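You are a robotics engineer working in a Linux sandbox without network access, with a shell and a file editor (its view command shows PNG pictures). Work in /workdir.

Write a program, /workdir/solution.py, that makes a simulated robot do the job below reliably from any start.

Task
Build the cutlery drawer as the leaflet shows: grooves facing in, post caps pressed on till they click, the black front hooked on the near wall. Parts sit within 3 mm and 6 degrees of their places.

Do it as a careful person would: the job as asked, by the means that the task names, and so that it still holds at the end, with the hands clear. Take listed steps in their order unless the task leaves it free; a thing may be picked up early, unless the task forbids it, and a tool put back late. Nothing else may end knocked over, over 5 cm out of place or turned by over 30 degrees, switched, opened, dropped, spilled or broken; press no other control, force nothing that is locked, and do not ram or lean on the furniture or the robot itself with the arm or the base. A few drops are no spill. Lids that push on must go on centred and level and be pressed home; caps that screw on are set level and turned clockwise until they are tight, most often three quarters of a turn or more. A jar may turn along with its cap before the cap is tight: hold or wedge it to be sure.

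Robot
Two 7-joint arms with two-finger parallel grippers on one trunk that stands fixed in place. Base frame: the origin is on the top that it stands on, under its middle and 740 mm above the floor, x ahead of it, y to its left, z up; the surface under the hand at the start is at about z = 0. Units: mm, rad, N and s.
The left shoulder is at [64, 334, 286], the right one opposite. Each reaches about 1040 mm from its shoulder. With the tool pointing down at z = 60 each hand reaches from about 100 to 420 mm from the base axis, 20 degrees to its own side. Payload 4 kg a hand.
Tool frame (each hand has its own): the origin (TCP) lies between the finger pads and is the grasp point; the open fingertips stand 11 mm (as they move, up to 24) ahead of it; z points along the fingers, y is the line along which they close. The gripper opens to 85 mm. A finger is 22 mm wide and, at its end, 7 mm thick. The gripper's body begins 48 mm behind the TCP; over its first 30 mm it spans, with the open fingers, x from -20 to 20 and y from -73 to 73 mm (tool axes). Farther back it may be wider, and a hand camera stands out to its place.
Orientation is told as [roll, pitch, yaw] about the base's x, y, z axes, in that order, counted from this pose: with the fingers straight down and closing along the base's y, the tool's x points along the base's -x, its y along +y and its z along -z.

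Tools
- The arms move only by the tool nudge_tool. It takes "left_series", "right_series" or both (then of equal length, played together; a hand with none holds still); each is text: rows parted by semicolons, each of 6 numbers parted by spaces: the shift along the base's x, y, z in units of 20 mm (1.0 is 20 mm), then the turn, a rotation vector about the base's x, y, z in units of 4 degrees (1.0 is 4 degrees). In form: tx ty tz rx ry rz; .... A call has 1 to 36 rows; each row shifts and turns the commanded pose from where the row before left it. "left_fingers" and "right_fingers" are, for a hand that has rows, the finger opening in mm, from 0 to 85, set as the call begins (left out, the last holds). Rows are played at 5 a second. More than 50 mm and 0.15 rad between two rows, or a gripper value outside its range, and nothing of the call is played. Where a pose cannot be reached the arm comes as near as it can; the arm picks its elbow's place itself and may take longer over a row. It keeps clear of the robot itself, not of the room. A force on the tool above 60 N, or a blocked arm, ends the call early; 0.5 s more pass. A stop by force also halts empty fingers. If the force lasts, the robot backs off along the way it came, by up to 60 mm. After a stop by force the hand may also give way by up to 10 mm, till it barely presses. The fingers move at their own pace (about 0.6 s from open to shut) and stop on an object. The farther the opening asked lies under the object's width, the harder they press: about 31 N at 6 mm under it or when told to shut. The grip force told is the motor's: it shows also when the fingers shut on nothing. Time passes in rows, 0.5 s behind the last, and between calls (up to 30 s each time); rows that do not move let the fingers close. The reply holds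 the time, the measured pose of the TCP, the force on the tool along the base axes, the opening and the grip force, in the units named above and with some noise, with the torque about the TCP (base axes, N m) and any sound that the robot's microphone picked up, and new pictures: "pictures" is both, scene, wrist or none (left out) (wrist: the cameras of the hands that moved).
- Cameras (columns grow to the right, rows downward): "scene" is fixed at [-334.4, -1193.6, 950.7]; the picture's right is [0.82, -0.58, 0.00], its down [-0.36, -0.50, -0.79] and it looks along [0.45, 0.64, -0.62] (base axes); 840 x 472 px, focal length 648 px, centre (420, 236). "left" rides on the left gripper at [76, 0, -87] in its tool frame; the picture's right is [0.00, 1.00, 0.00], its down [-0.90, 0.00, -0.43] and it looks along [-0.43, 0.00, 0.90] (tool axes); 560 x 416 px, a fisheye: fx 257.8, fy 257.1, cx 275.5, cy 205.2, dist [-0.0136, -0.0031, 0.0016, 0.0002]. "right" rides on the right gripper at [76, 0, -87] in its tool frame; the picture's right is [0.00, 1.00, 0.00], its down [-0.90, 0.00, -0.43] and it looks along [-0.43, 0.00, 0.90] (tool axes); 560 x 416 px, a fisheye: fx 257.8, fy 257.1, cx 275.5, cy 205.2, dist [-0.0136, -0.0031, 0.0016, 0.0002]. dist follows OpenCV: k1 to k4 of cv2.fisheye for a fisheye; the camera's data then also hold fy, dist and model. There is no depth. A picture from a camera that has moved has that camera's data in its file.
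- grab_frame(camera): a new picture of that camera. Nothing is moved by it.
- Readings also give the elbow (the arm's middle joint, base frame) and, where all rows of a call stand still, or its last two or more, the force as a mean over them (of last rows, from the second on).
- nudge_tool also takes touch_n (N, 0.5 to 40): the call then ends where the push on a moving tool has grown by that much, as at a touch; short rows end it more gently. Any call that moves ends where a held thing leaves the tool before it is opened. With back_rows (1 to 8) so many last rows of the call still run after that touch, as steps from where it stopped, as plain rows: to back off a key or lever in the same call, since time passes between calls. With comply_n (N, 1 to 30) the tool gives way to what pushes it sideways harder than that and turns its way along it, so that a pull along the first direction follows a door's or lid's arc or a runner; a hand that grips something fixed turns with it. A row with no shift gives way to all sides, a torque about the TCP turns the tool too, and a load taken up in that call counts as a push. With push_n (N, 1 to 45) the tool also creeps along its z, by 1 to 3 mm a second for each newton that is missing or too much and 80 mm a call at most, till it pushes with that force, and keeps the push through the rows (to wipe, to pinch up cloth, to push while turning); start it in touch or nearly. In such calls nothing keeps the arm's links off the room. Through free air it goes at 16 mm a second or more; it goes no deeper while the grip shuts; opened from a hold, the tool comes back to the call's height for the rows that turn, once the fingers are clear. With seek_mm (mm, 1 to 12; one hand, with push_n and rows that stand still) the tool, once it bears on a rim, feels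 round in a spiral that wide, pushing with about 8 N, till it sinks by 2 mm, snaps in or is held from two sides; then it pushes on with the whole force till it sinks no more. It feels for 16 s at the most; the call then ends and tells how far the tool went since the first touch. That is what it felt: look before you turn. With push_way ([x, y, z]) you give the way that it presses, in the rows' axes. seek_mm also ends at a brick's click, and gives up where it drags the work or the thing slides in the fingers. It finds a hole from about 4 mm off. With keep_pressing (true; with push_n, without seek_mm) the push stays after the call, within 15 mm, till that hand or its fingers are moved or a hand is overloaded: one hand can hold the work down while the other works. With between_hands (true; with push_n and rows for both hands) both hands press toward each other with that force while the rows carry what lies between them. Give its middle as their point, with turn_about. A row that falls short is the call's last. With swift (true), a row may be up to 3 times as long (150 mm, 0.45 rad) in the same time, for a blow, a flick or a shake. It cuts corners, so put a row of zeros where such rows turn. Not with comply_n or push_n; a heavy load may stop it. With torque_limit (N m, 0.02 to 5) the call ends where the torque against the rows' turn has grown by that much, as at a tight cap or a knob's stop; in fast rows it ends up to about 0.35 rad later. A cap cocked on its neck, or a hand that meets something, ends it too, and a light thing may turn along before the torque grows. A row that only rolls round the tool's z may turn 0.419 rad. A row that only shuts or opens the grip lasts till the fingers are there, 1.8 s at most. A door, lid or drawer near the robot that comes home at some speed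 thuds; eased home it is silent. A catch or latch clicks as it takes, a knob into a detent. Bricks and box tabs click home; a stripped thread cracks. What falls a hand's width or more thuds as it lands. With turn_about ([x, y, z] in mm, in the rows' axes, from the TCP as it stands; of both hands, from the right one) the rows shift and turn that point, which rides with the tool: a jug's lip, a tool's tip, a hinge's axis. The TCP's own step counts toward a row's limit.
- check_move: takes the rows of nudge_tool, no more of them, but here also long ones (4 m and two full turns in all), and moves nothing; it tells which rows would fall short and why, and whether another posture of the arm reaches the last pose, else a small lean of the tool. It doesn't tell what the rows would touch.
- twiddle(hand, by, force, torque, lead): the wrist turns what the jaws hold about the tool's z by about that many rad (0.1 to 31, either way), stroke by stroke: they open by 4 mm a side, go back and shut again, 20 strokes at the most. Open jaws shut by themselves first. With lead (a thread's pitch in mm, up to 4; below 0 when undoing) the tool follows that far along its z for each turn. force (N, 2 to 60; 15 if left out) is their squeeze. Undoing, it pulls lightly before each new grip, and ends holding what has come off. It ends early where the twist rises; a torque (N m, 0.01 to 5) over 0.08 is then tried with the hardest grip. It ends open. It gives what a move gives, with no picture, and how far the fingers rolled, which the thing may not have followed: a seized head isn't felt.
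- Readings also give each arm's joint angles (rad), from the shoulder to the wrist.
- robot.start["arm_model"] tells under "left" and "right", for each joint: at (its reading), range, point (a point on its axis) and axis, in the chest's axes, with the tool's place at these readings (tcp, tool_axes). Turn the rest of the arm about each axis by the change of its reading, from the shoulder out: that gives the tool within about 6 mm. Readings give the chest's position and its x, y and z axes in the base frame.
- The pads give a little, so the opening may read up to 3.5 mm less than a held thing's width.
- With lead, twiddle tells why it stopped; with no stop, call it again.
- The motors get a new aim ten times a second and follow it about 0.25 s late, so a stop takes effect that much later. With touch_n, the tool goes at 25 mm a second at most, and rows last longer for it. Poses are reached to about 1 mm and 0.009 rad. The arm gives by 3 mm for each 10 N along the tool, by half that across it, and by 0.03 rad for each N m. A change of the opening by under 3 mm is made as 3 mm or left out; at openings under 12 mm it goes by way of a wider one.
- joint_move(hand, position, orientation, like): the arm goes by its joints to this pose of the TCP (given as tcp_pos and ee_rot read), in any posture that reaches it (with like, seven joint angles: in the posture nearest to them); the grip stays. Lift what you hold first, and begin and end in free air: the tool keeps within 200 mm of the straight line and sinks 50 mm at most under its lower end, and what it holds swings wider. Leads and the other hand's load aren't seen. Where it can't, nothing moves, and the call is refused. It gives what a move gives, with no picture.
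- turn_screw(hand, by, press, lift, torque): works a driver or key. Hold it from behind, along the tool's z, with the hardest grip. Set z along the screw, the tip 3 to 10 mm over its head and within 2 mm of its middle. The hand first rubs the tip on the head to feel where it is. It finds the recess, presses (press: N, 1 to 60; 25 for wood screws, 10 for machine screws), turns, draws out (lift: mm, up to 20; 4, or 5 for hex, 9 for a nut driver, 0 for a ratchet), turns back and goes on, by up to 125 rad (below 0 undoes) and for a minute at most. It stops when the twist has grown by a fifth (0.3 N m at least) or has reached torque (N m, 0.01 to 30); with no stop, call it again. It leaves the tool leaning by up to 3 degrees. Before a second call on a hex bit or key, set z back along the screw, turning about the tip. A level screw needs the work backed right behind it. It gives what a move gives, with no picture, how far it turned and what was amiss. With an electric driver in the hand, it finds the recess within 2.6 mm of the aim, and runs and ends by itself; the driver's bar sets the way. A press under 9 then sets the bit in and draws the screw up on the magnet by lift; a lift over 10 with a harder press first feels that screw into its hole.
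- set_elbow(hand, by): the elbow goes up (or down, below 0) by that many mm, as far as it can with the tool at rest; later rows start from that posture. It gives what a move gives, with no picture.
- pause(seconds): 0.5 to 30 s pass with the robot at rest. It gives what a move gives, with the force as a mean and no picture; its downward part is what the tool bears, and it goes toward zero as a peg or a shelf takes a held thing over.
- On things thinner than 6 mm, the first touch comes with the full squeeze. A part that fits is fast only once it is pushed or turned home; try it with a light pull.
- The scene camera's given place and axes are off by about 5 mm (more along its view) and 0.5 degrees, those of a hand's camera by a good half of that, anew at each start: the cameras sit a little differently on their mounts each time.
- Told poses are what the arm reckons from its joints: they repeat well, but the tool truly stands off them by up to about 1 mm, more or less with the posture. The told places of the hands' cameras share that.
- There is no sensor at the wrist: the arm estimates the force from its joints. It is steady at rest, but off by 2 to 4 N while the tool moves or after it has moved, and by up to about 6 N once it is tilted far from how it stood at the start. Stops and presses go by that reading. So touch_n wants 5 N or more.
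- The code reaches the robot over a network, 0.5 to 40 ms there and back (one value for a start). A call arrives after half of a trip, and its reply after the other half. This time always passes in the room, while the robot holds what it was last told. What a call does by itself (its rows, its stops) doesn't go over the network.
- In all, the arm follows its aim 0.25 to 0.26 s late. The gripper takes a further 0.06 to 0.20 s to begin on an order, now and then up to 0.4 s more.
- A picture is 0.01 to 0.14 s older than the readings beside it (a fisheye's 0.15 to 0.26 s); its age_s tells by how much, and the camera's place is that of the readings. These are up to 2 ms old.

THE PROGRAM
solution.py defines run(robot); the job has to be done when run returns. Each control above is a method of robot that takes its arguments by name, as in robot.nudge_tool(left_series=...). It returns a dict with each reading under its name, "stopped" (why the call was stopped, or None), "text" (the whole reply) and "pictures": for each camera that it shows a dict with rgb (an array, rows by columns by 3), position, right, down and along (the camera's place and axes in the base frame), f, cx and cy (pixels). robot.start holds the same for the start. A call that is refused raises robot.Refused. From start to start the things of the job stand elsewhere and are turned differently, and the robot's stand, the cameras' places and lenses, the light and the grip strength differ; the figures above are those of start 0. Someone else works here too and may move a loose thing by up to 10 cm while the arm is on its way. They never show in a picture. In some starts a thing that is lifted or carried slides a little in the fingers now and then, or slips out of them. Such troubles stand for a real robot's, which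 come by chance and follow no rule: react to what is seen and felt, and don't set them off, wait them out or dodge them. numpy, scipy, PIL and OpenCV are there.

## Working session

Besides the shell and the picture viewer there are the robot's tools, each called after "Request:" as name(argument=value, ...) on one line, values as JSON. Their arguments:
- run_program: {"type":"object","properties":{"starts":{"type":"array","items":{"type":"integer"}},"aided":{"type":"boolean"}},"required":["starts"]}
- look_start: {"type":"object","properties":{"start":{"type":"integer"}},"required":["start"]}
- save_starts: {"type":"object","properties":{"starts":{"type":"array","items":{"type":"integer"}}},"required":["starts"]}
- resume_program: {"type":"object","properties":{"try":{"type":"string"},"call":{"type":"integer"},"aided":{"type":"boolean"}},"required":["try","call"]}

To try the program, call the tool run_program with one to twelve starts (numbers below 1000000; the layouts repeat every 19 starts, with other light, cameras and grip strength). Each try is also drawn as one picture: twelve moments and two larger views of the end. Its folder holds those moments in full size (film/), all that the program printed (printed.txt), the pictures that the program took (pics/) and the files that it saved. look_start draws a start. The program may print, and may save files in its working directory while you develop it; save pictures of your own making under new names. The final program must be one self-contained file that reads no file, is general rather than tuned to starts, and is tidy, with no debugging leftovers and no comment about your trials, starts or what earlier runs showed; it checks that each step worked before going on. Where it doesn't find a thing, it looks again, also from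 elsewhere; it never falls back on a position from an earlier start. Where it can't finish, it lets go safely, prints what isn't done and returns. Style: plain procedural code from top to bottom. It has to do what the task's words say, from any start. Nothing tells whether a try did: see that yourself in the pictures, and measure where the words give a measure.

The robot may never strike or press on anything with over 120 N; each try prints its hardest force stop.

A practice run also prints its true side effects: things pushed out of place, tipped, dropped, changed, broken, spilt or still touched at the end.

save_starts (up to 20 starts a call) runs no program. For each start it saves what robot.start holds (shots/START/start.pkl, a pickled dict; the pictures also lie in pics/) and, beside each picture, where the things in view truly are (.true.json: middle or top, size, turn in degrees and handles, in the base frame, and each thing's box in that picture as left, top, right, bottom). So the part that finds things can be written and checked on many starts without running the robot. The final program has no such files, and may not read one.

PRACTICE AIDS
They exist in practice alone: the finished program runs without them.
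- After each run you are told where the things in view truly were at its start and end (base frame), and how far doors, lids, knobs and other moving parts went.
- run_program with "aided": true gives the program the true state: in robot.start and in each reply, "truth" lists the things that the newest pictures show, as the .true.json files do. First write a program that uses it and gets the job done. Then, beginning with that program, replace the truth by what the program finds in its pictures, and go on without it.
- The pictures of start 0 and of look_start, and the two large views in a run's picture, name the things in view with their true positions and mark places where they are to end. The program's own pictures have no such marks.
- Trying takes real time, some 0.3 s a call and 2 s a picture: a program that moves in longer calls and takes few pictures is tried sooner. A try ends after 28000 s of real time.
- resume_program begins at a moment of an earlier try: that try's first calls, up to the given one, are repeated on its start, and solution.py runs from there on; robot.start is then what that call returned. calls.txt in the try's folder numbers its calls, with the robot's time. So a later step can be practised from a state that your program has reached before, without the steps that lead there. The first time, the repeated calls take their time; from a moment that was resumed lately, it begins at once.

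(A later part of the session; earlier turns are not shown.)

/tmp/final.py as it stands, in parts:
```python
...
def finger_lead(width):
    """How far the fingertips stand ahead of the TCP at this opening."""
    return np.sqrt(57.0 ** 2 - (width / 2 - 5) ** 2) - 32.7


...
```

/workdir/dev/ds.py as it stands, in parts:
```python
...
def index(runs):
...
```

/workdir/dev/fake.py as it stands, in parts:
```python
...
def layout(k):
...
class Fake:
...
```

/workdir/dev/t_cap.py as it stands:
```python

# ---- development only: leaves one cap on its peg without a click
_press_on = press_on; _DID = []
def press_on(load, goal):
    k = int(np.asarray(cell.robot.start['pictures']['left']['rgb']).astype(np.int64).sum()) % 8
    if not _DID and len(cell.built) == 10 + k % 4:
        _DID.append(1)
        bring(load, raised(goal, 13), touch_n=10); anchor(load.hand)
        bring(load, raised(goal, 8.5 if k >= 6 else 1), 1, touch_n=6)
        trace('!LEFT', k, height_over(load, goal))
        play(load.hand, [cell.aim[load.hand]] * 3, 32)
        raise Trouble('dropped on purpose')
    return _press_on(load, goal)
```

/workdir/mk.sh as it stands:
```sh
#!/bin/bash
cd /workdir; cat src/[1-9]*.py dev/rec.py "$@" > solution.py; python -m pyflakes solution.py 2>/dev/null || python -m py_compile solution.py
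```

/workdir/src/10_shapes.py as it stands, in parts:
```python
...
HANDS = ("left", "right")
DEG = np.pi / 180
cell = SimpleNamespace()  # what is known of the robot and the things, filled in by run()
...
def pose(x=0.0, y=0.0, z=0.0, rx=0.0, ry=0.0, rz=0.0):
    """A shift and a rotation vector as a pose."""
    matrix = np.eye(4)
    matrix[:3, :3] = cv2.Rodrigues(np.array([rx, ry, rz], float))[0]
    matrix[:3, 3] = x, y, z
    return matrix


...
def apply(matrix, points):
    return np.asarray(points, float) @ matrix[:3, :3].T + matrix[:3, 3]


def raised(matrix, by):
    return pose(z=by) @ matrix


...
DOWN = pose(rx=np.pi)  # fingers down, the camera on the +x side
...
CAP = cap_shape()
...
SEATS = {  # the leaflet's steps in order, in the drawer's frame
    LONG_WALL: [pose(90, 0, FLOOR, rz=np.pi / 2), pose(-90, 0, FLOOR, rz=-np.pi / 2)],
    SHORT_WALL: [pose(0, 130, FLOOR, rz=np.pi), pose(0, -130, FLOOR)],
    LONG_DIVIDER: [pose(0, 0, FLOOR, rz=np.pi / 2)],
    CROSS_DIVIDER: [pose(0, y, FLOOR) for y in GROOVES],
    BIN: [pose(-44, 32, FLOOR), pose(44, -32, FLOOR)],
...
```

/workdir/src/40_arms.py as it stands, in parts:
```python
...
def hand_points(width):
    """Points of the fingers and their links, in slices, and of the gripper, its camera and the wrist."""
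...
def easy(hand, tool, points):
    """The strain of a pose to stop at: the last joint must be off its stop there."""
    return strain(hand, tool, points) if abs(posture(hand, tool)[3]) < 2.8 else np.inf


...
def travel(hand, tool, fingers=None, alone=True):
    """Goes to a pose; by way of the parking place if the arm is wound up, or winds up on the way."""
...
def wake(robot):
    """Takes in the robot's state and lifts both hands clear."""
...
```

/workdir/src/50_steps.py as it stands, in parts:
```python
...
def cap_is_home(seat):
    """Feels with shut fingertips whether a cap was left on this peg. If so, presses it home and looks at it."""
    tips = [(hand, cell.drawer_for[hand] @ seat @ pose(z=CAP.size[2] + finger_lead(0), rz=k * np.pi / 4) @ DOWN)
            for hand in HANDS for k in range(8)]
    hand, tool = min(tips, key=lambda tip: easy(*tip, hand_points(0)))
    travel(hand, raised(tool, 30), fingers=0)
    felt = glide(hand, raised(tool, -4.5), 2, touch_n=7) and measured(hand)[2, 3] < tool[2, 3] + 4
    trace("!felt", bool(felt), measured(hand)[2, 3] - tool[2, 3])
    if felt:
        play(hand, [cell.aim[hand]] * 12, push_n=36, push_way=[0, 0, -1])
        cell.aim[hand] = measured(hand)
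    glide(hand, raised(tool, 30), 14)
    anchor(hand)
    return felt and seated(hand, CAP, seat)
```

```bash
cd /workdir && cat src/60_fallen.py src/70_run.py
```

```text
# ---------------------------------------------------------------- finding a part that has fallen

SHADES = {  # the further tints of a part's shaded sides
    "pale": ["shaded pale"], "brown": ["shaded brown", "deep brown"], "teal": ["shaded teal", "deep teal"],
    "black": ["dark"], "grey": []}
LIKELY, SURE = 0.87, 0.96  # scores of a fit
TELLTALES = {  # lines and patches that look uneven only if the part lies the way round that is supposed
    LONG_DIVIDER: [(x - 9, x + 9, y, y, 33, 33) for x in GROOVES for y in (-3.3, 3.3)],
    CROSS_DIVIDER: [(-9, 9, y, y, 7, 11) for y in (-3.3, 3.3)],
    BIN: [(-35, 35, -23, 23, 56.3, 56.3)],
    CAP: [(-6, 6, -6, 6, -0.3, -0.3)],
    FRONT: [(-20, 20, -35.3, -35.3, 28, 52)] + [(x - 25, x + 25, 30.3, 30.3, 58, 58) for x in (-105, 105)]}


def unexplained(view, form):
    """How much each pixel has the form's colour, and whether it counts: not on the hand or on a known thing."""
    clear = np.zeros(view.rgb.shape[:2], np.uint8)
    cv2.circle(clear[2:-2], (clear.shape[1] // 2, clear.shape[0] // 2), clear.shape[1] // 2 - 12, 1, -1)
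    things = [(other.bulk[int(other is BOTTOM):], at) for other, at in scenery() if form is not BIN or other is BIN]
    things += [([(-48, 48, -48, 48, 0, 150)], pose(*place[:2])) for place in [*cell.shoulder.values(), (0, 0)]]
    for boxes, at in things + [(view.outline, view.tool)]:
        for box in boxes:
            pixels = project(view, apply(at, box_points([box + np.tile((-1.5, 1.5), 3)], 25)))
            cv2.fillConvexPoly(clear, cv2.convexHull(pixels.round().astype(np.int32)), 0)
    tints = [likeness(view, tint) for tint in [form.colour] + SHADES[form.colour]]
    colour = np.max(tints, 0)
    if form is BIN:  # its inside may be too dark to have a colour
        rim = np.maximum(*tints[:2]) > 0.3
        colour = np.maximum(colour, binary_fill_holes(rim) * np.float32(0.7))
    return np.dstack([colour * clear, clear])


def colour_fit(form, maps, turns, middles):
    """For poses, as rotations and middles: how much more of the form's colour lies within its outline than round it."""
    half = form.size / 2 - 1.5 * (form is CAP) * np.array([1, 1, 0])
    edges = shape("", "", form.size, [np.c_[-half, half].ravel()], 30.0).edges
    within = np.random.default_rng(0).uniform(-1, 1, (48, 3)) * half
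    points = np.vstack([within, edges[:, 0] + 3 * (edges[:, 2] + edges[:, 3])])
    points = np.einsum("nij,pj->npi", turns, points) + middles[:, None]
    inner, outer = np.array([0.3, 1]) * 6 * len(maps), np.array([0.3, 1]) * 2 * len(maps)
    for view, image in maps:
        eye = np.einsum("nji,nj->ni", turns, view.camera[:3, 3] - middles)
        facing = np.einsum("pkj,npj->npk", edges[:, 2:], eye[:, None] - edges[:, 0]) > 0
        values = sample(image, project(view, points))
        inner = inner + values[:, :48].sum(1)
        outer = outer + (values[:, 48:] * (facing[..., :1] != facing[..., 1:])).sum(1)
    sunk = np.maximum(np.abs(turns[:, 2]) @ half - middles[:, 2] - 1, 0)
    return inner[:, 0] / inner[:, 1] - outer[:, 0] / outer[:, 1] - 0.03 * sunk


def hot_spots(form, maps, centre, reach, avoid):
    """Points over the workplace near a centre that have the form's colour in all views, unlike their surroundings."""
    count = int(3 * np.prod(reach)) + 30000
    cloud = centre * (1, 1, 0) + np.random.default_rng(0).uniform((-1, -1, 0), (1, 1, 1), (count, 3)) * (*reach, 110)
    cloud = cloud[inside(WORKPLACE, apply(np.linalg.inv(cell.drawer), cloud), 20)]
    for place in avoid:
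        cloud = cloud[np.linalg.norm(cloud[:, :2] - place[:2], axis=1) > 40 + form.size[0] / 2]
    if not len(cloud):
        raise Lost("the %s is not on its part of the bench" % form.name)
    heat = np.zeros(len(cloud))
    for view, image in maps:
        colour = image[..., 0] + 0.3 * (1 - image[..., 1])
        heat += sample(colour - cv2.GaussianBlur(colour, (0, 0), form.size[2] / 2), project(view, cloud))
    return cloud[np.argsort(-heat)[:1000]]


def colour_maps(form, views):
    return [(view, unexplained(view, form)) for view in views]


def likely_poses(form, maps, centre, reach, avoid=(), level=False):
    """The poses, turned anyhow or lying level, in which a part near the centre best explains the views' colours."""
    chance, half = np.random.default_rng(0), form.size / 2
    middles = np.tile(hot_spots(form, maps, centre, reach, avoid), (5, 1))
    angles = Rotation.random(len(middles), random_state=0).as_euler("xyz")
    if level:
        angles[:, :2] = np.round(angles[:, :2] / (np.pi / 2)) * np.pi / 2
    turns = Rotation.from_euler("xyz", angles).as_matrix()
    best = np.argsort(-colour_fit(form, maps, turns, middles))[:48]
    turns, middles = turns[best], middles[best]
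    levers = np.hypot(np.roll(half, 1), np.roll(half, 2))
    for step, size in enumerate(np.geomspace(min(14, half[0] / 2), 0.4, 24)):
        moves = chance.normal(0, size, (len(middles), 30, 6)) * (chance.random((len(middles), 30, 6)) < 0.5)
        moves[:, 0] = 0
        moves[:, :10, 0] *= half[0] / half[2]  # a long part may be far out along its length
        moves[..., 3:] *= (np.abs(turns[:, None, 2]) if level else 1) / levers
        tried = turns[:, None] @ Rotation.from_rotvec(moves[..., 3:].reshape(-1, 3)).as_matrix().reshape(-1, 30, 3, 3)
        places = middles[:, None] + np.einsum("nij,nkj->nki", turns, moves[..., :3])
        scores = colour_fit(form, maps, tried.reshape(-1, 3, 3), places.reshape(-1, 3)).reshape(-1, 30)
        kept = np.argsort(-scores.max(1))[:max(6, 48 - 4 * step)]
        turns, middles = (values[kept, scores[kept].argmax(1)] for values in (tried, places))
    poses = np.tile(np.eye(4), (len(turns), 1, 1))
    poses[:, :3, :3], poses[:, :3, 3] = turns, middles
    trace("colour", np.round(np.sort(scores.max(1))[::-1][:6], 2), np.round(middles[0]), np.round(np.arcsin(turns[0][2].clip(-1, 1)) / DEG))
    return [Part(form, at @ pose(z=-half[2]), score) for at, score in zip(poses, scores[kept].max(1))]


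def middle_of(part):
    return apply(part.at, (0, 0, part.form.size[2] / 2))


def turned_over(form, at, rx=0.0, ry=0.0, rz=0.0):
    """The pose turned about the part's middle."""
    return at @ pose(0, 0, form.size[2] / 2, rx, ry, rz) @ pose(z=-form.size[2] / 2)


def lookalikes(form, at):
    """The poses in which the form has the same outline."""
    if form is BIN:
        return [turned_over(form, at, rx=k * np.pi / 2) for k in range(4)]
    return [at] + [turned_over(form, at, *np.pi * axis) for axis in np.eye(3)[:1 if form is CAP else 3]]


def lowest(form, at):
    points = form.edges[:, 0] if form is CAP else box_points(form.bulk, 300)
    return apply(at, points)[:, 2].min()


def levelled(form, at):
    """The pose set level where it nearly is, and not under the bench."""
    up, half = at[2, :3], form.size / 2
    flat = unit(up * (np.abs(up) * np.hypot(half, half[np.abs(up).argmax()]) > 3))
    at = turned_over(form, at, *np.cross(flat, up))
    return raised(at, max(0, -lowest(form, at)))


def unevenness(form, at, views):
    """How uneven the form's telltales look in this pose: above 0 if it is the right way round."""
    found = []
    for view, box in itertools.product(views, TELLTALES.get(form, ())):
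        points = apply(at, box_points([box], 2))
        points = points[visible(view, points, scenery() + [(form, at)])]
        if len(points) > 15:
            shades = np.log(sample(view.rgb, project(view, points)) / cell.white[view.hand] + 0.05)
            found.append(min(shades.std(0).mean(), 0.3) - 0.1)
    return sum(found) / (len(found) + 1)


def fit_anyhow(form, at, maps):
    """Fits a part's edges to the views, however it lies. Returns it, with how well it fits as its score."""
    views, others, half = [view for view, _ in maps], scenery(), form.size / 2
    spread = np.r_[2, 2, 2, 2 / np.hypot(np.roll(half, 1), np.roll(half, 2))]
    spread[3:] *= (3, 3, 0) if form is CAP else 1

    def placed(values):
        return at @ pose(*values[:3]) @ turned_over(form, np.eye(4), *values[3:])

    values, _, found = settle(lambda v: [(view, form, placed(v), others) for view in views], np.zeros(6), spread,
                              (10, 6, 3, 2) if form is BIN else (5, 3, 2))
    part = Part(form, placed(values))
    points = apply(part.at, box_points(form.boxes, 8))
    sunk = sum(inside(other.boxes, apply(np.linalg.inv(place), points), -2.5).mean() for other, place in others)
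    colour = colour_fit(form, maps, part.at[None, :3, :3], middle_of(part)[None])[0]
    part.score = found.sum() / (len(found) + 10) + colour / 2 + 0.03 * min(lowest(form, part.at) + 2, 0) - 3 * sunk
    trace("fit", np.round(middle_of(part)), np.round(np.arcsin(part.at[2, :3]) / DEG), round(found.mean(), 2), len(found), colour, unevenness(form, part.at, views), sunk, lowest(form, part.at), part.score)
    return part


def look_round(centre, radius, height, angles):
    """Views of a place from round about, with the camera on the far side of the hand."""
    hand, turns = nearest_hand(centre), np.arange(-2, 3) * 0.6
    return look_about([(hand, apply(pose(*centre, rz=angle), (radius, 0, 0)), height, angle + turns)
                       for angle in angles])


def pin_down(form, views, middle, up):
    """The part that lies anyhow near a point, fitted to close views by its colour and then by its edges.
    Where the views do not tell which way round it is, its z is taken to be nearest to up."""
    def best_of(poses):
        return max((fit_anyhow(form, at, maps) for at in poses), key=lambda part: part.score)

    maps, poses = colour_maps(form, views), []
    for level in (False, True):
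        rough = likely_poses(form, maps, middle, 20 + form.size[[0, 0]] / 3, level=level)
        poses += [find.at for find in rough[:2 if form is BIN else 5] if find.score > rough[0].score - 0.1]
    if form is CAP:
        rests = [pose()] + [pose(rz=k * np.pi / 4) @ pose(ry=np.pi / 2) for k in range(4)]
        poses += [pose(*middle_of(rough[0])) @ rest @ pose(z=-form.size[2] / 2) for rest in rests]
    part = best_of([same for at in poses for same in (lookalikes(form, at) if form is BIN else [at])])
    if form in RAILS:  # colours tell least how a board is rolled about its long edges
        part = best_of([part.at @ pose(z=edge, rx=roll * DEG) @ pose(z=-edge)
                        for edge in (0, form.size[2]) for roll in range(-30, 31, 10)])
    part = max((fit_anyhow(form, at, maps) for at in lookalikes(form, part.at)),
               key=lambda way: way.score + 2 * unevenness(form, way.at, views) + 0.06 * way.at[:3, 2] @ up)
    trace("located", form.name, np.round(middle_of(part), 1), np.round(np.arcsin(part.at[2, :3]) / DEG), part.score, rough[0].score)
    return part


def places_to_look(lost):
    """Where a lost part was seen last, if it was, and then the places round there that have its colour."""
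    middle, tried = middle_of(lost), []
    if lost.score:
        yield middle
    maps = colour_maps(lost.form, look_round(middle, 60, 250, np.arange(4) * np.pi / 2))
    for _ in range(3):
        tried.append(middle_of(likely_poses(lost.form, maps, middle, (230, 230), tried)[0]))
        yield tried[-1]


def locate(lost):
    """Finds a part that may lie anyhow near where it was last known."""
    form, finds = lost.form, []
    radius = 55 if form in (CAP, BIN) else 25 + form.size[0] / 8
    for middle in places_to_look(lost):
        for _ in range(2):
            angles = np.arange(1, 8, 2) * np.pi / 4 + len(finds) * np.pi / 6
            views = look_round(middle, radius, 125 + middle[2] / 2 + form.size[0] / 6, angles)
            finds.append(pin_down(form, views, middle, lost.at[:3, 2]))
            centred, middle = np.linalg.norm((middle_of(finds[-1]) - middle)[:2]) < radius, middle_of(finds[-1])
            if finds[-1].score > SURE and centred:
                break
        if max(find.score for find in finds) > SURE:
            break
    part = max(finds, key=lambda part: part.score)
    if part.score < LIKELY:
        raise Lost("the %s is not found where it was lost" % form.name)
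    if form.cuts and part.at[2, 2] < 0:  # a wall is the same either way up
        part.at = turned_over(form, part.at, ry=np.pi)
    return Part(form, levelled(form, part.at), part.score)


# ---------------------------------------------------------------- standing a fallen part up

def pinch_planes(form):
    """Planes between opposite faces that the fingers can pinch: the pose of each, its half sizes and the width."""
    length, thickness, height = form.size
    planes = [(pose(z=height / 2), length / 2, height / 2, thickness),
              (pose(z=height / 2, rx=np.pi / 2), length / 2, thickness / 2, height)]
    if form is CAP:
        planes[:1] = [(pose(z=height / 2, rz=turn * DEG), 4, height / 2, thickness) for turn in range(0, 180, 15)]
    if form is FRONT:  # or by its handle
        planes.append((pose(0, -30, 40, rx=np.pi / 2), 40, 5, 10))
    if form is BIN:  # or lengthwise, or by one of its walls
        planes.append((pose(z=height / 2, rz=np.pi / 2), thickness / 2, height / 2, length))
        planes += [(pose(0, side * 26.4, height / 2), length / 2, height / 2, 2.2) for side in (-1, 1)]
        planes += [(pose(side * 38.4, 0, height / 2, rz=np.pi / 2), thickness / 2, height / 2, 2.2) for side in (-1, 1)]
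    return planes


@cache
def pinches(form):
    """All grips that leave the hand clear of the part itself: cost, the tool's pose in the part's frame and width."""
    found, own, angles = [], [(form, np.eye(4))], np.arange(0, 360, 15) * DEG
    for plane, half_x, half_z, width in pinch_planes(form):
        offsets = (0, -28, 28, -45, 45) if half_x > 60 else (0, -18, 18) if half_x > 30 else (0, -5, 5)
        points = hand_points(min(85, width + 18))
        for offset, angle, depth, side in itertools.product(offsets, angles, (22, 15, 8.5, 5), (0, np.pi)):
            out = min(half_x / (abs(np.sin(angle)) + 1e-9), half_z / (abs(np.cos(angle)) + 1e-9))
            tips = plane @ pose(offset, ry=angle) @ pose(z=out - depth, rz=side)
            lever = abs(apply(tips, (0, 0, depth / 2))[0])
            grip = tips @ DOWN @ pose(z=-finger_lead(width))
            if lever < 50 and depth < 2 * out + 12 and has_room(grip, points, own, 0.5, -np.inf):
                found.append(((22 - depth) / 8 + lever / 18 + max(0, width - 67) / 4 + 2 * (width < 3), grip, width))
    return sorted(found, key=lambda pinch: pinch[0])


def has_room(tool, points, things, margin=2.0, bench=-3.0):
    """Whether the points of a hand that comes along its own axis to this pose clear the bench and the things."""
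    points = np.concatenate([apply(tool @ pose(z=-back), points) for back in (0, 6, 17, 30, 45)])
    return points[:, 2].min() > bench and not any(
        inside(form.bulk, apply(np.linalg.inv(at), points[points[:, 2] < 130]), margin).any()
        for form, at in things if np.linalg.norm(at[:2, 3] - tool[:2, 3]) < 350)


def slant(tool):
    """The cost of holding the tool at a slant, and infinite where that is too flat."""
    lean = lean_of(tool @ DOWN)
    return (lean / (35 * DEG)) ** 2 if lean < 64 * DEG else np.inf


def accessible(plan, at):
    """Whether the hand has the reach and the room to come to a part in this pose, and to lift it."""
    tool, points, things = at @ plan.grip, hand_points(plan.wide), scenery(plan.part)
    start = backed(tool, 45)
    stops = tool, start, raised(tool, 125), raised(start, 80)
    return (has_room(tool, points, things) and not bumps(start, points, things + [(plan.form, at)])
            and all(np.isfinite(easy(plan.hand, stop, points)) for stop in stops))


def takes(part, to_stand=False):
    """The plans by which a hand can take a part as it lies, the best first."""
    plans, hull = [], hand_points(45)[::11]
    for (cost, grip, width), hand in itertools.product(pinches(part.form), HANDS):
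        tool = part.at @ grip
        cost += slant(tool) + (slant(grip) if to_stand else 0)
        if cost < np.inf:
            cost += easy(hand, tool, hull) + 3 * sum(alike(tool, other) for other in cell.shunned)
            plans.append(SimpleNamespace(cost=cost, part=part, form=part.form, hand=hand, grip=grip, width=width,
                                         wide=min(85, width + 18)))
    for plan in cheapest_first(plans):
        can_shut = has_room(part.at @ plan.grip, hand_points(plan.width), scenery(part), 0.0, -0.7)
        if can_shut and accessible(plan, part.at):
            yield plan


def gap_between(first, second):
    """How far two parts are apart, seen from above."""
    clouds = [apply(part.at, box_points(part.form.bulk[:1], 25))[:, :2] for part in (first, second)]
    return cKDTree(clouds[0]).query(clouds[1])[0].min()


def free_places(form, rest):
    """Poses, each with a cost, in which the form could be set down in this attitude: in a rack or on the bare bench."""
    taken = cKDTree(np.concatenate([apply(at, box_points(hull_of(other.bulk), 12))[:, :2] for other, at in scenery()]))
    rest, found = raised(rest, -lowest(form, rest)), []
    footprint = apply(rest, box_points(form.bulk, 20))
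    for x, y, yaw in itertools.product(range(-280, 81, 45), range(-520, 456, 65), range(0, 360, 30)):
        local = pose(x, y, rz=yaw * DEG)
        place = cell.drawer @ local
        room = min(50, taken.query(apply(place, footprint)[:, :2], distance_upper_bound=50)[0].min())
        reach = min(np.linalg.norm(place[:2, 3] - shoulder[:2]) for shoulder in cell.shoulder.values())
        if room > 18 and inside(WORKPLACE, apply(local, footprint)).all():
            found.append((2 + (50 - room) / 15 + abs(reach - 400) / 80, place @ rest))
    for slot in cell.slots:
        empty = not any(overlaps(slot, part.form, part.at) for part in cell.loose)
        if empty and slot.form is form and lean_of(rest) < DEG:
            found += [(0, slot.at), (0, slot.at @ HALF_TURN)]
    return [(cost, at) for cost, at in found if all(gap_between(Part(form, at), part) > 70 for part in cell.astray)]


def laden_points(plan, width):
    """A few points of the hand at this opening, then of the part in it."""
    own = apply(np.linalg.inv(plan.grip), box_points(plan.form.bulk, 40))
    return np.concatenate([hand_points(width)[::11], own])


def place_for(plan, places, usable):
    """The easiest of the places to which the plan's hand can bring the part and that is usable afterwards, or None."""
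    hull = laden_points(plan, plan.wide)
    costs = [cost + easy(plan.hand, at @ plan.grip, hull) + np.linalg.norm((at - plan.part.at)[:2, 3]) / 600
             for cost, at in places]
    fitting = (places[k][1] for k in np.argsort(costs) if costs[k] < np.inf and accessible(plan, places[k][1]))
    return next((at for at in itertools.islice(fitting, 6) if usable(Part(plan.form, at))), None)


def meeting_pose(giver, taker):
    """A pose of the part in mid-air at which both hands can have their grips on it, or None."""
    left, right = sorted((giver, taker), key=lambda plan: plan.hand)
    up, across = -unit(left.grip[:3, 2] + right.grip[:3, 2]), unit(right.grip[:3, 2] - left.grip[:3, 2])
    frame = pose(*(left.grip[:3, 3] + right.grip[:3, 3]) / 2)
    frame[:3, :3] = np.c_[np.cross(across, up), across, up]
    hull = laden_points(giver, 85)
    poses = [pose(x, y, z, rz=yaw * DEG) @ pose(ry=pitch * DEG) @ np.linalg.inv(frame) for x, y, z, yaw, pitch
             in itertools.product((300, 360, 240), (0, -90, 90), (180, 240), (0, -25, 25), (0, -20))]
    costs = [sum(easy(plan.hand, backed(at @ plan.grip, by), hull if plan is giver and not by else hull[:60])
                 for plan in (giver, taker) for by in (0, 110))
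             + (np.inf if lowest(giver.form, at) < 115 else at[2, 3] / 200) for at in poses]
    return poses[np.argmin(costs)] if np.isfinite(min(costs)) else None


def takers(giver):
    """The plans by which the other hand can take the part over, from above its top, the best first."""
    form, other = giver.form, HANDS[giver.hand == "left"]
    first = cKDTree(np.concatenate([apply(giver.grip, hand_points(width)) for width in (giver.width, giver.wide)]))
    for cost, grip, width in pinches(form):
        if cost < 3.5 and grip[2, 2] < -0.8 and -0.45 < grip[:3, 2] @ giver.grip[:3, 2] < 0.35 and width < 70:
            if all(apart(first, apply(backed(grip, by), hand_points(width + 30)), 14) for by in (0, 30)):
                yield SimpleNamespace(part=giver.part, form=form, hand=other, grip=grip, width=width, wide=width + 30)


def can_be_fitted(part):
    return any(plan_grip(part, seat) for seat in free_seats(part.form))


def plan_standing(part, plans=None):
    """The plan, with its target, by which one hand stands the part up, or None."""
    for plan in itertools.islice(plans or takes(part, to_stand=True), 6):
        plan.target = place_for(plan, free_places(part.form, np.eye(4)), can_be_fitted)
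        if plan.target is not None:
            return plan
    return None


def plan_upright(part):
    """Plans for one hand, or for one and then the other, that stand the part up, or None."""
    direct = plan_standing(part)
    if direct:
        return [direct]
    for giver in itertools.islice(takes(part), 0 if part.form is CAP else 25):
        for taker in itertools.islice(takers(giver), 4):
            giver.target = meeting_pose(giver, taker)
            if giver.target is not None and plan_standing(part, [taker]):
                return [giver, taker]
    return None


def rests(part, upside_down=False):
    """The plans that can lay the part on its side, or on its top, each with that attitude."""
    for plan, sign in itertools.product(itertools.islice(takes(part), 400), (1, -1)):
        across, along = plan.grip[:3, 1], plan.grip[:3, 2]
        side = np.cross((0, 0, 1), across) if abs(across[2]) < 0.1 else np.eye(3)[np.abs(along).argmax()]
        up, rest = sign * (np.eye(3)[2] if upside_down else side), np.eye(4)
        rest[:3, :3] = np.cross(across, up), across, up
        steady = upside_down or part.form in (BIN, CAP) or (part.form in BOARDS and abs(up[1]) > 0.5)
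        if steady and up[2] < 0.5 and abs(up @ across) < 0.1 and -up @ along > np.cos(50 * DEG):
            yield plan, rest


def plan_rescue(part):
    """Plans that stand the part up, or else lay it better for that, or None."""
    plans = plan_upright(part)
    if plans:
        return plans
    for upside_down, usable in ((False, plan_upright), (True, lambda laid: plan_upright(laid) or any(rests(laid)))):
        for plan, rest in itertools.islice(rests(part, upside_down), 8):
            plan.target = place_for(plan, free_places(part.form, rest), usable)
            if plan.target is not None:
                return [plan]
    return None


def overhangs(other, part):
    points = apply(between(other.at, part.at), box_points(part.form.boxes, 5))
    return inside(other.form.bulk - (0, 0, 0, 0, 100, 0), points, -2).any()


def plan_clearing(part):
    """The plan that moves the nearest neighbour of a fallen part out of the way."""
    for other in sorted(cell.loose, key=lambda other: gap_between(other, part) - 50 * overhangs(other, part)):
        plan = gap_between(other, part) < 70 and plan_standing(other)
        if plan:
            return [plan]
    raise Trouble("no hand can stand the fallen %s up" % part.form.name)


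def lift_fallen(load):
    hand, tool = load.hand, load.part.at @ load.grip
    cell.shunned.append(tool)  # should this fail, another grip is tried
    travel(hand, backed(tool, 45), fingers=load.wide)
    if not reach_in(load):
        raise Trouble("the fingers met something on their way to the fallen %s" % load.form.name)
    close_on(load)
    ease_up(load, load.origin[2, 3] + 25, 12, (45, 0))
    carry(load, steps(cell.aim[hand], raised(tool, 110), 25))


def hand_over(giver, taker):
    """Passes the load from one hand to the other in mid-air."""
    transport(giver, giver.target)
    taker.part = Part(giver.form, measured(giver.hand) @ giver.held)
    travel(taker.hand, backed(taker.part.at @ taker.grip, 80), fingers=taker.wide, alone=False)
    if reach_in(taker):
        close_on(taker)
    cell.load, free = (taker, giver) if cell.load is taker and holds(taker) else (giver, taker)
    let_go(free, 90)
    park(free.hand, alone=False)
    if free is taker:
        raise Trouble("the other hand did not get hold of the %s" % giver.form.name)
    taker.origin = taker.target


def retrieve():
    """Finds the part that last went astray. If it neither stands nor is home in its seat, it is stood up."""
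    lost = cell.astray.pop()
    for seat in free_seats(CAP) if lost.form is CAP else ():
        if np.linalg.norm(between(cell.drawer @ seat, lost.at)[:2, 3]) < 40 and cap_is_home(seat):
            cell.built.append((CAP, seat))
            return
    part = locate(lost)
    form, upright, at = part.form, lean_of(part.at) < 5 * DEG, between(cell.drawer, part.at)
    seats = [seat for seat in free_seats(form) if upright and np.linalg.norm(seat[:3, 3] - at[:3, 3]) < 3]
    if seats and (form is not CAP or cap_is_home(seats[0])):
        cell.built.append((form, seats[0]))
    elif upright and abs(part.at[2, 3] - footing(part)) < 3.5 and can_be_fitted(part):
        cell.loose.append(Part(form, pose(*part.at[:3, 3], rz=heading(part.at))))
    else:
        plans = not any(overhangs(other, part) for other in cell.loose) and plan_rescue(part)
        cell.astray.append(part)
        plans = plans or plan_clearing(part)
        for plan in plans: trace("rescue", plan.form.name, plan.hand, plan.width, np.round(unpose(plan.grip), 2), np.round(unpose(plan.target), 2))
        lift_fallen(plans[0])
        if plans[1:]:
            hand_over(*plans)
        set_down(plans[-1], plans[-1].target)
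        cell.astray.append(Part(plans[-1].form, plans[-1].target, 1.0))


# ---------------------------------------------------------------- the whole job

def put_aside(load):
    """Sets the load down at a free place away from where it was taken."""
    rest = pose(*-load.origin[:3, 3]) @ load.origin
    places = [(cost, at) for cost, at in free_places(load.form, rest)
              if np.linalg.norm((at - load.origin)[:2, 3]) > 100]
    at = place_for(load, places, lambda part: True)
    if at is None:
        raise Trouble("there is no place to put the %s down" % load.form.name)
    set_down(load, at)
    cell.astray.append(Part(load.form, at, 1.0))


def free_hands():
    """Puts down what is held, or notes where it was lost, and lifts both hands clear."""
    load = cell.load
    for put_down in (put_back, put_back, put_aside):
        if cell.load and holds(load):
            with suppress(Trouble):
                put_down(load)
    if cell.load and holds(load):
        raise Trouble("the %s cannot be put down" % load.form.name)
    if cell.load:
        cell.astray.append(Part(load.form, measured(load.hand) @ load.held))
        trace("LOST", np.round(middle_of(cell.astray[-1])))
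        let_go(load)
    for hand in HANDS:
        if measured(hand)[2, 3] < 130:
            glide(hand, at_height(measured(hand), 130), 12)
            anchor(hand)


def recover(form, trouble, attempt):
    """After a step that did not work out: frees the hands, and finds and stands up what has gone astray."""
    free_hands()
    if isinstance(trouble, Lost):
        maps = colour_maps(form, search_bench(attempt))
        find = likely_poses(form, maps, cell.drawer[:3, 3] - (100, 0, 0), (250, 600), cell.searched)[0]
        if find.score > 0.42 or len(in_stock(form)) < len(free_seats(form)):
            cell.astray.append(find)
            cell.searched.append(middle_of(find))
    for _ in range(8):
        if cell.astray:
            retrieve()
    if cell.astray:
        raise Trouble("the %s cannot be stood up" % cell.astray[-1].form.name)


def fit_part(form):
    """Fits one part of this form, trying again where a step fails."""
    trouble, count = None, len(free_seats(form))
    for attempt in range(12):
        try:
            recover(form, trouble, attempt)
            if len(free_seats(form)) < count:  # it was found in its seat
                return
            load = approach(form)
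            pick_up(load)
            goal = take_aim(load)
            if not (press_on(load, goal) if form is CAP else lower(load, goal, 1 + 0.15 * min(attempt, 4))):
                raise Trouble("the %s does not go into its place" % form.name)
            let_go(load, 0, 40)
            if not seated(load.hand, form, load.seat):
                cell.astray.append(Part(form, goal, 1.0))
                raise Trouble("the %s is not seen in its place" % form.name)
            cell.built.append((form, load.seat))
            return
        except Trouble as error:
            trace("TROUBLE", error)
            trouble = error
    raise trouble


def finish():
    """Lets go of what is held, takes both hands clear and tells what is not built in."""
    try:
        free_hands()
    except Trouble as trouble:
        print("Not done:", trouble)
    for hand in HANDS:
        try:
            park(hand)
        except Trouble as trouble:
            print("Not done:", trouble)
    missing = [form.name for form in SEATS for _ in free_seats(form)]
    print("Not built in: " + ", ".join(missing) if missing else "The drawer is built.")


def run(robot):
    try:
        wake(robot)
        survey()
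        for form in SEATS:
            while free_seats(form):
                fit_part(form)
    except Trouble as trouble:
        print("Not done:", trouble)
    finally:
        finish()
```

```bash
cd /workdir && cat dev/fake.py | head -80; cat dev/rec.py; ./mk.sh; (time OMP_NUM_THREADS=1 python dev/fake.py 0 5 2>&1 | tail -30) & (OMP_NUM_THREADS=1 python dev/fake.py 1 13 2>&1 | tail -30); wait
```

```text
# kinematic stub: checks planning and routes on all layouts
exec(open('/workdir/dev/ds.py').read())
import json
def trace(*a):
    if a[0]=='TROUBLE': OUT.append('!!%s'%a[1])
def layout(k):
    th={}
    for f in glob.glob(f'/workdir/shots/{k}/pics/*.true.json'):
        for t in json.load(open(f))['things']: th[t['name'],tuple(t['centre'])]=t
    for run in RUNS:
        if run.endswith('start%d'%k):
            for t in truth(run)['things']:
                if not any(n==t['name'] and np.linalg.norm(np.subtract(c,t['centre']))<110*(n in('long drawer wall',))*0+5 for n,c in th) and t['name'] in('post cap','drawer bin'): th[t['name'],tuple(t['centre'])]=t
    D=(340,-280) if k in (0,2,3,7,8,15,18) else (340,220) if k==5 else (390,170)
    things=[(FORM[t['name']],true_pose(t)) for t in th.values() if t['name'] in FORM and t['name'] in('post cap','drawer bin')]
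    P=pose(*D)
    things+=[(LONG_WALL,P@pose(x,325,4,rz=np.pi/2)) for x in(-50,5)]+[(LONG_DIVIDER,P@pose(60,325,4,rz=np.pi/2)),(FRONT,P@pose(-131.5,325,4,rz=-np.pi/2))]
    things+=[(SHORT_WALL,P@pose(-80,y,4)) for y in(-200,-244)]+[(CROSS_DIVIDER,P@pose(-80,y,4)) for y in(-288,-332,-376)]
    return P,things
class Fake:
    Refused=RuntimeError
    def __init__(s,k):
        s.start=pickle.load(open(f'/workdir/shots/{k}/start.pkl','rb')); s.r={a:b for a,b in s.start.items() if a!='pictures'}; s.rows=0
    def set_elbow(s,hand,by): s.r[hand+'_elbow']=posture(hand,measured(hand))[0]; return {**s.r,'stopped':None}
    def nudge_tool(s,**o):
        for h in HANDS:
            if h+'_series' not in o: continue
            T=measured(h); j=s.r[h+'_joint angles'][6]*cell.twist_sign[h]; tw=posture(h,T)[3]
            j=tw+2*np.pi*np.round((j-tw)/2/np.pi)
            for row in o[h+'_series'].split(';'):
                v=np.array(row.split(),float); s.rows+=1
                assert np.linalg.norm(v[:3])*20<=50 and np.linalg.norm(v[3:])*4*DEG<=0.15,row
                T[:3,3]+=v[:3]*20; T[:3,:3]=pose(0,0,0,*(v[3:]*4*DEG))[:3,:3]@T[:3,:3]
                t2=posture(h,T)[3]; j+=wrap(t2-tw); tw=t2
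                if abs(j)>3.03: OUT.append('!!twist%.2f'%j)
            s.r[h+'_tcp_pos']=T[:3,3]; s.r[h+'_ee_rot']=Rotation.from_matrix(T[:3,:3]@np.diag([-1,1,-1])).as_euler('xyz')
            s.r[h+'_elbow']=posture(h,T)[0]; s.r[h+'_joint angles']=[0]*6+[j*cell.twist_sign[h]]; s.rows+=2.5
            if h+'_fingers' in o:
                w=o[h+'_fingers']; s.r[h+'_width']=max(w,PLAN[0].width) if PLAN else w
        return {**s.r,'stopped':None,'text':'snap','pictures':{}}
PLAN=[]; OUT=[]
_pick=pick_up
def pick_up(load):
    PLAN[:]=[load]; g=load.grip
    OUT.append('%s%s%d'%(load.hand[0],'p' if load.width<3 else '',round(np.arccos(-g[2,2])/DEG))); _pick(load)
def look(hand): return SimpleNamespace(hand=hand,tool=measured(hand))
def find_near(part,view): return True
def sight_load(load,views): pass
def feel_height(load,goal): pass
def sight_drawer(view,others): return assembly(cell.drawer)
def seen_seated(view,form,seat): return True
def spot_drawer(view): return 1,WORLD[0]
def calibrate(hand,views): cell.drawer_for[hand]=cell.drawer
def leaflet_edge(views): return LEAF
def take_stock(views,origin,extent): cell.loose=[Part(f,a) for f,a in WORLD[1]] if not cell.built else cell.loose
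LEAF=([0],[125])
def simulate(k,world=None):
    global WORLD
    WORLD=list(world or layout(k)); OUT.clear(); PLAN.clear()
    things=WORLD[1]
    for f,n,xy in((CAP,4,[(-170,-60),(-170,0),(-170,60),(-170,110)]),(BIN,2,[(50,-300),(50,-400)])):
        for p in xy[sum(g is f for g,_ in things):]: things.append((f,WORLD[0]@pose(*p))); OUT.append('+')
    r=Fake(k); t0=time.time(); run(r); print(k,' '.join(OUT),'| t %d cpu %d'%(r.rows/5,time.time()-t0),flush=True)
if __name__=='__main__':
    for k in map(int,sys.argv[1:]): simulate(k)


# ======== development harness (not part of the final program) ========
import pickle as _pk, time as _tm, os as _os, re as _re, sys as _sys
_make_view = make_view
_N = [0]
def _load():
    l = getattr(cell, 'load', None)
    return l and {**vars(l), 'form': FORMS.index(l.form), 'part': l.part.at}
def _state():
    return dict(mount=dict(cell.mount), drawer=cell.drawer, white=dict(getattr(cell, 'white', {})), aim=dict(cell.aim), parked=dict(cell.parked),
                built=[(FORMS.index(f), l) for f, l in getattr(cell, 'built', [])], loose=[(FORMS.index(p.form), p.at) for p in getattr(cell, 'loose', [])],
                slots=[(FORMS.index(p.form), p.at) for p in cell.slots], astray2=[(FORMS.index(p.form), p.at) for p in cell.astray], leaflets=cell.leaflets, drawer_for=dict(cell.drawer_for), shoulder=cell.shoulder, twist_sign=cell.twist_sign, load=_load())
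_TN = {'long wall': 'long drawer wall', 'short wall': 'short drawer wall', 'long divider': 'long divider', 'cross divider': 'cross divider', 'bin': 'drawer bin', 'post cap': 'post cap', 'front': 'hook-on drawer front'}
def make_view(hand, picture, tool, width):
    _N[0] += 1
    ok, png = cv2.imencode('.png', np.asarray(picture['rgb']))
    f = _sys._getframe(2)
    if f.f_back.f_code.co_name == 'look_about': f = f.f_back.f_back
    truth = cell.reading.get('truth')
    _pk.dump(dict(hand=hand, picture={**{k: v for k, v in picture.items() if k != 'rgb'}, 'png': png}, tool=tool, width=width,
                  mount=cell.mount[hand], drawer=cell.drawer, tag=f.f_code.co_name, t=cell.reading['time_s'], state=_state(), truth=truth), open('v%03d.pkl' % _N[0], 'wb'))
    note_ = ''
    l = getattr(cell, 'load', None)
    if truth and l:
        c = apply(tool @ l.held, (0, 0, l.form.size[2] / 2))
        near = [t for t in truth if t.get('name') == _TN[l.form.name] and 'centre' in t]
        if near:
            t = min(near, key=lambda t: np.linalg.norm(np.array(t['centre']) - c))
            note_ = 'true-est %s tilt %s foot %s' % (np.round((np.array(t['centre']) - c) @ (tool @ l.held)[:3, :3], 1), t.get('tilt'), t.get('foot_top_z'))
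    log('  view', _N[0], f.f_code.co_name, note_)
    v = _make_view(hand, picture, tool, width); v.n = _N[0]
    return v
_LOG = open('log.txt', 'w')
def log(*a): print(*a, file=_LOG); _LOG.flush()
def trace(*a): log('#', *[round(float(x), 2) if isinstance(x, (float, np.floating)) else x for x in a])
np.set_printoptions(suppress=True, linewidth=200)
_play = play
def play(hand, poses, fingers=None, **options):
    want = poses[-1]
    r = _play(hand, poses, fingers, **options)
    m = measured(hand); R = cell.reading
    extra = [l for l in R['text'].split('\n') if l.strip() and not l.startswith(('left', 'right', 'time', 'chest', 'truth'))]
    log('  %5.1f' % R['time_s'], hand[0], len(poses), 'to', np.round(want[:3, 3], 1), 'err', np.round(m[:3, 3] - want[:3, 3], 1), np.round(unpose(m @ np.linalg.inv(want))[3:] / DEG, 1),
        'F', R[hand + '_ft_force'], 'M', R[hand + '_moment'], 'w', R[hand + '_width'], 'E', int(np.linalg.norm(np.array(R[hand + '_elbow']) - posture(hand, m)[0])), 'J', *np.round(R[hand + '_joint angles'], 1), options or '', [e.split('; the commanded')[0][:200] for e in extra[:6]] or '')
    return r
_fit_part = fit_part
def fit_part(form):
    log('=====', len(cell.built), form.name, cell.reading['time_s'], 'cpu', round(_tm.process_time()))
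    _pk.dump(_state(), open('s%02d.pkl' % len(cell.built), 'wb'))
    return _fit_part(form)
_locate = locate
def locate(lost):
    form, place = lost.form, middle_of(lost)
    try:
        part = _locate(lost); place = middle_of(part)
    finally:
        near = [t for t in cell.reading.get('truth') or [] if t.get('name') == _TN[form.name] and 'centre' in t]
        for t in sorted(near, key=lambda t: np.linalg.norm(np.array(t['centre'])[:2] - place[:2]))[:1]:
            trace('truly', t['centre'], 'tilt', t.get('tilt'), 'yaw', t.get('yaw'), t.get('foot_top_z'))
    return part
The drawer is built.
0 r0 l0 r0 r5 r0 r2 r2 r2 r2 r0 l9 r24 l5 r24 l0 | t 687 cpu 20
The drawer is built.
5 l0 l5 l0 l0 l0 l5 l2 l2 lp24 l0 l16 r5 r24 r0 l5 | t 627 cpu 20
The drawer is built.
1 l0 l0 l0 l0 l0 l5 l5 l5 l0 r0 l9 r0 r5 r0 l0 | t 644 cpu 28
The drawer is built.
13 l0 l0 l0 l0 l0 l5 l5 l5 l0 r0 l5 r5 r9 r0 l0 | t 642 cpu 29
real	0m41.424s
user	0m40.914s
sys	0m0.063s
```

```bash
cd /workdir && cat > /tmp/reach.py <<'EOF'
import sys
sys.argv=['x']
exec(open('/workdir/dev/fake.py').read().split("if __name__")[0])
for k in (0,1,5):
    WORLD=list(layout(k))
    r=Fake(k); wake(r); cell.drawer=WORLD[0]; cell.drawer_for={h:cell.drawer for h in HANDS}
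    for seat in SEATS[CAP]:
        tips = [(hand, cell.drawer_for[hand] @ seat @ pose(z=CAP.size[2] + finger_lead(0), rz=k * np.pi / 4) @ DOWN) for hand in HANDS for k in range(8)]
        hand, tool = min(tips, key=lambda tip: easy(*tip, hand_points(0)))
        print(k, np.round(tool[:3,3]), hand, easy(hand,tool,hand_points(0)), easy(hand,raised(tool,30),hand_points(0)))
EOF
OMP_NUM_THREADS=1 python /tmp/reach.py
```

```text
0 [ 430. -150.  111.] right 0.0 0.0
0 [ 430. -410.  111.] right 0.0 0.0
0 [ 250. -150.  111.] left 0.0 0.0
0 [ 250. -410.  111.] left inf inf
1 [480. 300. 111.] left 0.0 0.0
1 [480.  40. 111.] left 0.0 0.0
1 [300. 300. 111.] left 0.2810846010334634 0.0
1 [300.  40. 111.] left 0.0 0.0
5 [430. 350. 111.] left 0.0 0.0
5 [430.  90. 111.] left 0.0 0.0
5 [250. 350. 111.] right 1.6866689028153496 1.748757934176797
5 [250.  90. 111.] left 0.0 0.0
```

```bash
cd /workdir && grep -n "CAP = \|def finger_lead" -A3 src/*.py | head -30; python - <<'EOF'
p='/workdir/src/50_steps.py'
s=open(p).read()
old=s[s.index('    tips = [(hand, cell.drawer_for[hand] @ seat @ pose(z=CAP.size[2] + finger_lead(0)'):s.index('    travel(hand, raised(tool, 30), fingers=0)')]
new='''    touches = []
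    for hand, turn, tilt in itertools.product(HANDS, np.arange(8) * np.pi / 4, np.array([0, 16, -16, 32, -32]) * DEG):
        tips = pose(z=CAP.size[2], rz=turn) @ pose(ry=tilt) @ pose(-10 * np.sign(tilt))  # their lowest edge on the cap
        tool = cell.drawer_for[hand] @ seat @ tips @ DOWN @ pose(z=-finger_lead(0))
        touches.append((easy(hand, tool, hand_points(0)) + 6 * abs(tilt), hand, tool))
    _, hand, tool = min(touches, key=lambda touch: touch[0])
'''
s=s.replace(old,new)
open(p,'w').write(s)
EOF
cat > /tmp/reach.py <<'EOF'
import sys
sys.argv=['x']
exec(open('/workdir/dev/fake.py').read().split("if __name__")[0])
for k in (0,1,5):
    WORLD=list(layout(k))
    r=Fake(k); wake(r); cell.drawer=WORLD[0]; cell.drawer_for={h:cell.drawer for h in HANDS}
    for seat in SEATS[CAP]:
        touches = []
        for hand, turn, tilt in itertools.product(HANDS, np.arange(8) * np.pi / 4, np.array([0, 16, -16, 32, -32]) * DEG):
            tips = pose(z=CAP.size[2], rz=turn) @ pose(ry=tilt) @ pose(-10 * np.sign(tilt))
            tool = cell.drawer_for[hand] @ seat @ tips @ DOWN @ pose(z=-finger_lead(0))
            touches.append((easy(hand, tool, hand_points(0)) + 6 * abs(tilt), hand, tool, tilt))
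        c, hand, tool, tilt = min(touches, key=lambda touch: touch[0])
        P=apply(tool,hand_points(0)); low=P[P[:,2]<P[:,2].min()+0.3]
        print(k, np.round(tool[:3,3]), hand, tilt/DEG, c, easy(hand,raised(tool,30),hand_points(0)), np.round(low.mean(0)-(cell.drawer@seat)[:3,3],1))
        cell.parked={h:False for h in HANDS}; cell.loose=[]
        print(cap_is_home(seat), OUT)
EOF
OMP_NUM_THREADS=1 python /tmp/reach.py
```

```text
src/10_shapes.py:214:CAP = cap_shape()
src/10_shapes.py-215-FRONT = shape("front", "black", (284, 16, 80), [
src/10_shapes.py-216-    (-142, 142, -8, 8, 0, 80),
src/10_shapes.py-217-    (-117, -93, 8, 30, 65, 68), (-117, -93, 27, 30, 51, 65),
--
src/20_vision.py:22:def finger_lead(width):
src/20_vision.py-23-    """How far the fingertips stand ahead of the TCP at this opening."""
src/20_vision.py-24-    return np.sqrt(57.0 ** 2 - (width / 2 - 5) ** 2) - 32.7
src/20_vision.py-25-
0 [ 430. -150.  111.] right 0.0 0.0 0.0 [-0. -0. 15.]
None []
0 [ 430. -410.  111.] right 0.0 0.0 0.0 [-0.  0. 15.]
None []
0 [ 250. -150.  111.] left 0.0 0.0 0.0 [ 0.  0. 15.]
None []
0 [ 247. -410.  113.] right 16.0 1.6755160819145565 0.0 [ 1.   0.  14.7]
None []
1 [480. 300. 111.] left 0.0 0.0 0.0 [-0.  0. 15.]
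None []
1 [480.  40. 111.] left 0.0 0.0 0.0 [-0. -0. 15.]
None []
1 [300. 300. 111.] left 0.0 0.2810846010334634 0.0 [ 0.  0. 15.]
None []
1 [300.  40. 111.] left 0.0 0.0 0.0 [ 0.  0. 15.]
None []
5 [430. 350. 111.] left 0.0 0.0 0.0 [-0.  0. 15.]
None []
5 [430.  90. 111.] left 0.0 0.0 0.0 [-0.  0. 15.]
None []
5 [247. 350. 113.] left 16.0 1.6755160819145565 0.0 [ 1.   0.  14.7]
None []
5 [250.  90. 111.] left 0.0 0.0 0.0 [ 0.  0. 15.]
None []
```

```bash
cd /workdir && ./mk.sh dev/t_cap.py && python dev/lint.py solution.py; cp -r src src_024
```

```text
unused globals ['_os', '_re']
undefined top form
undefined top y
undefined top x
unused in make_view {'ok'}
```

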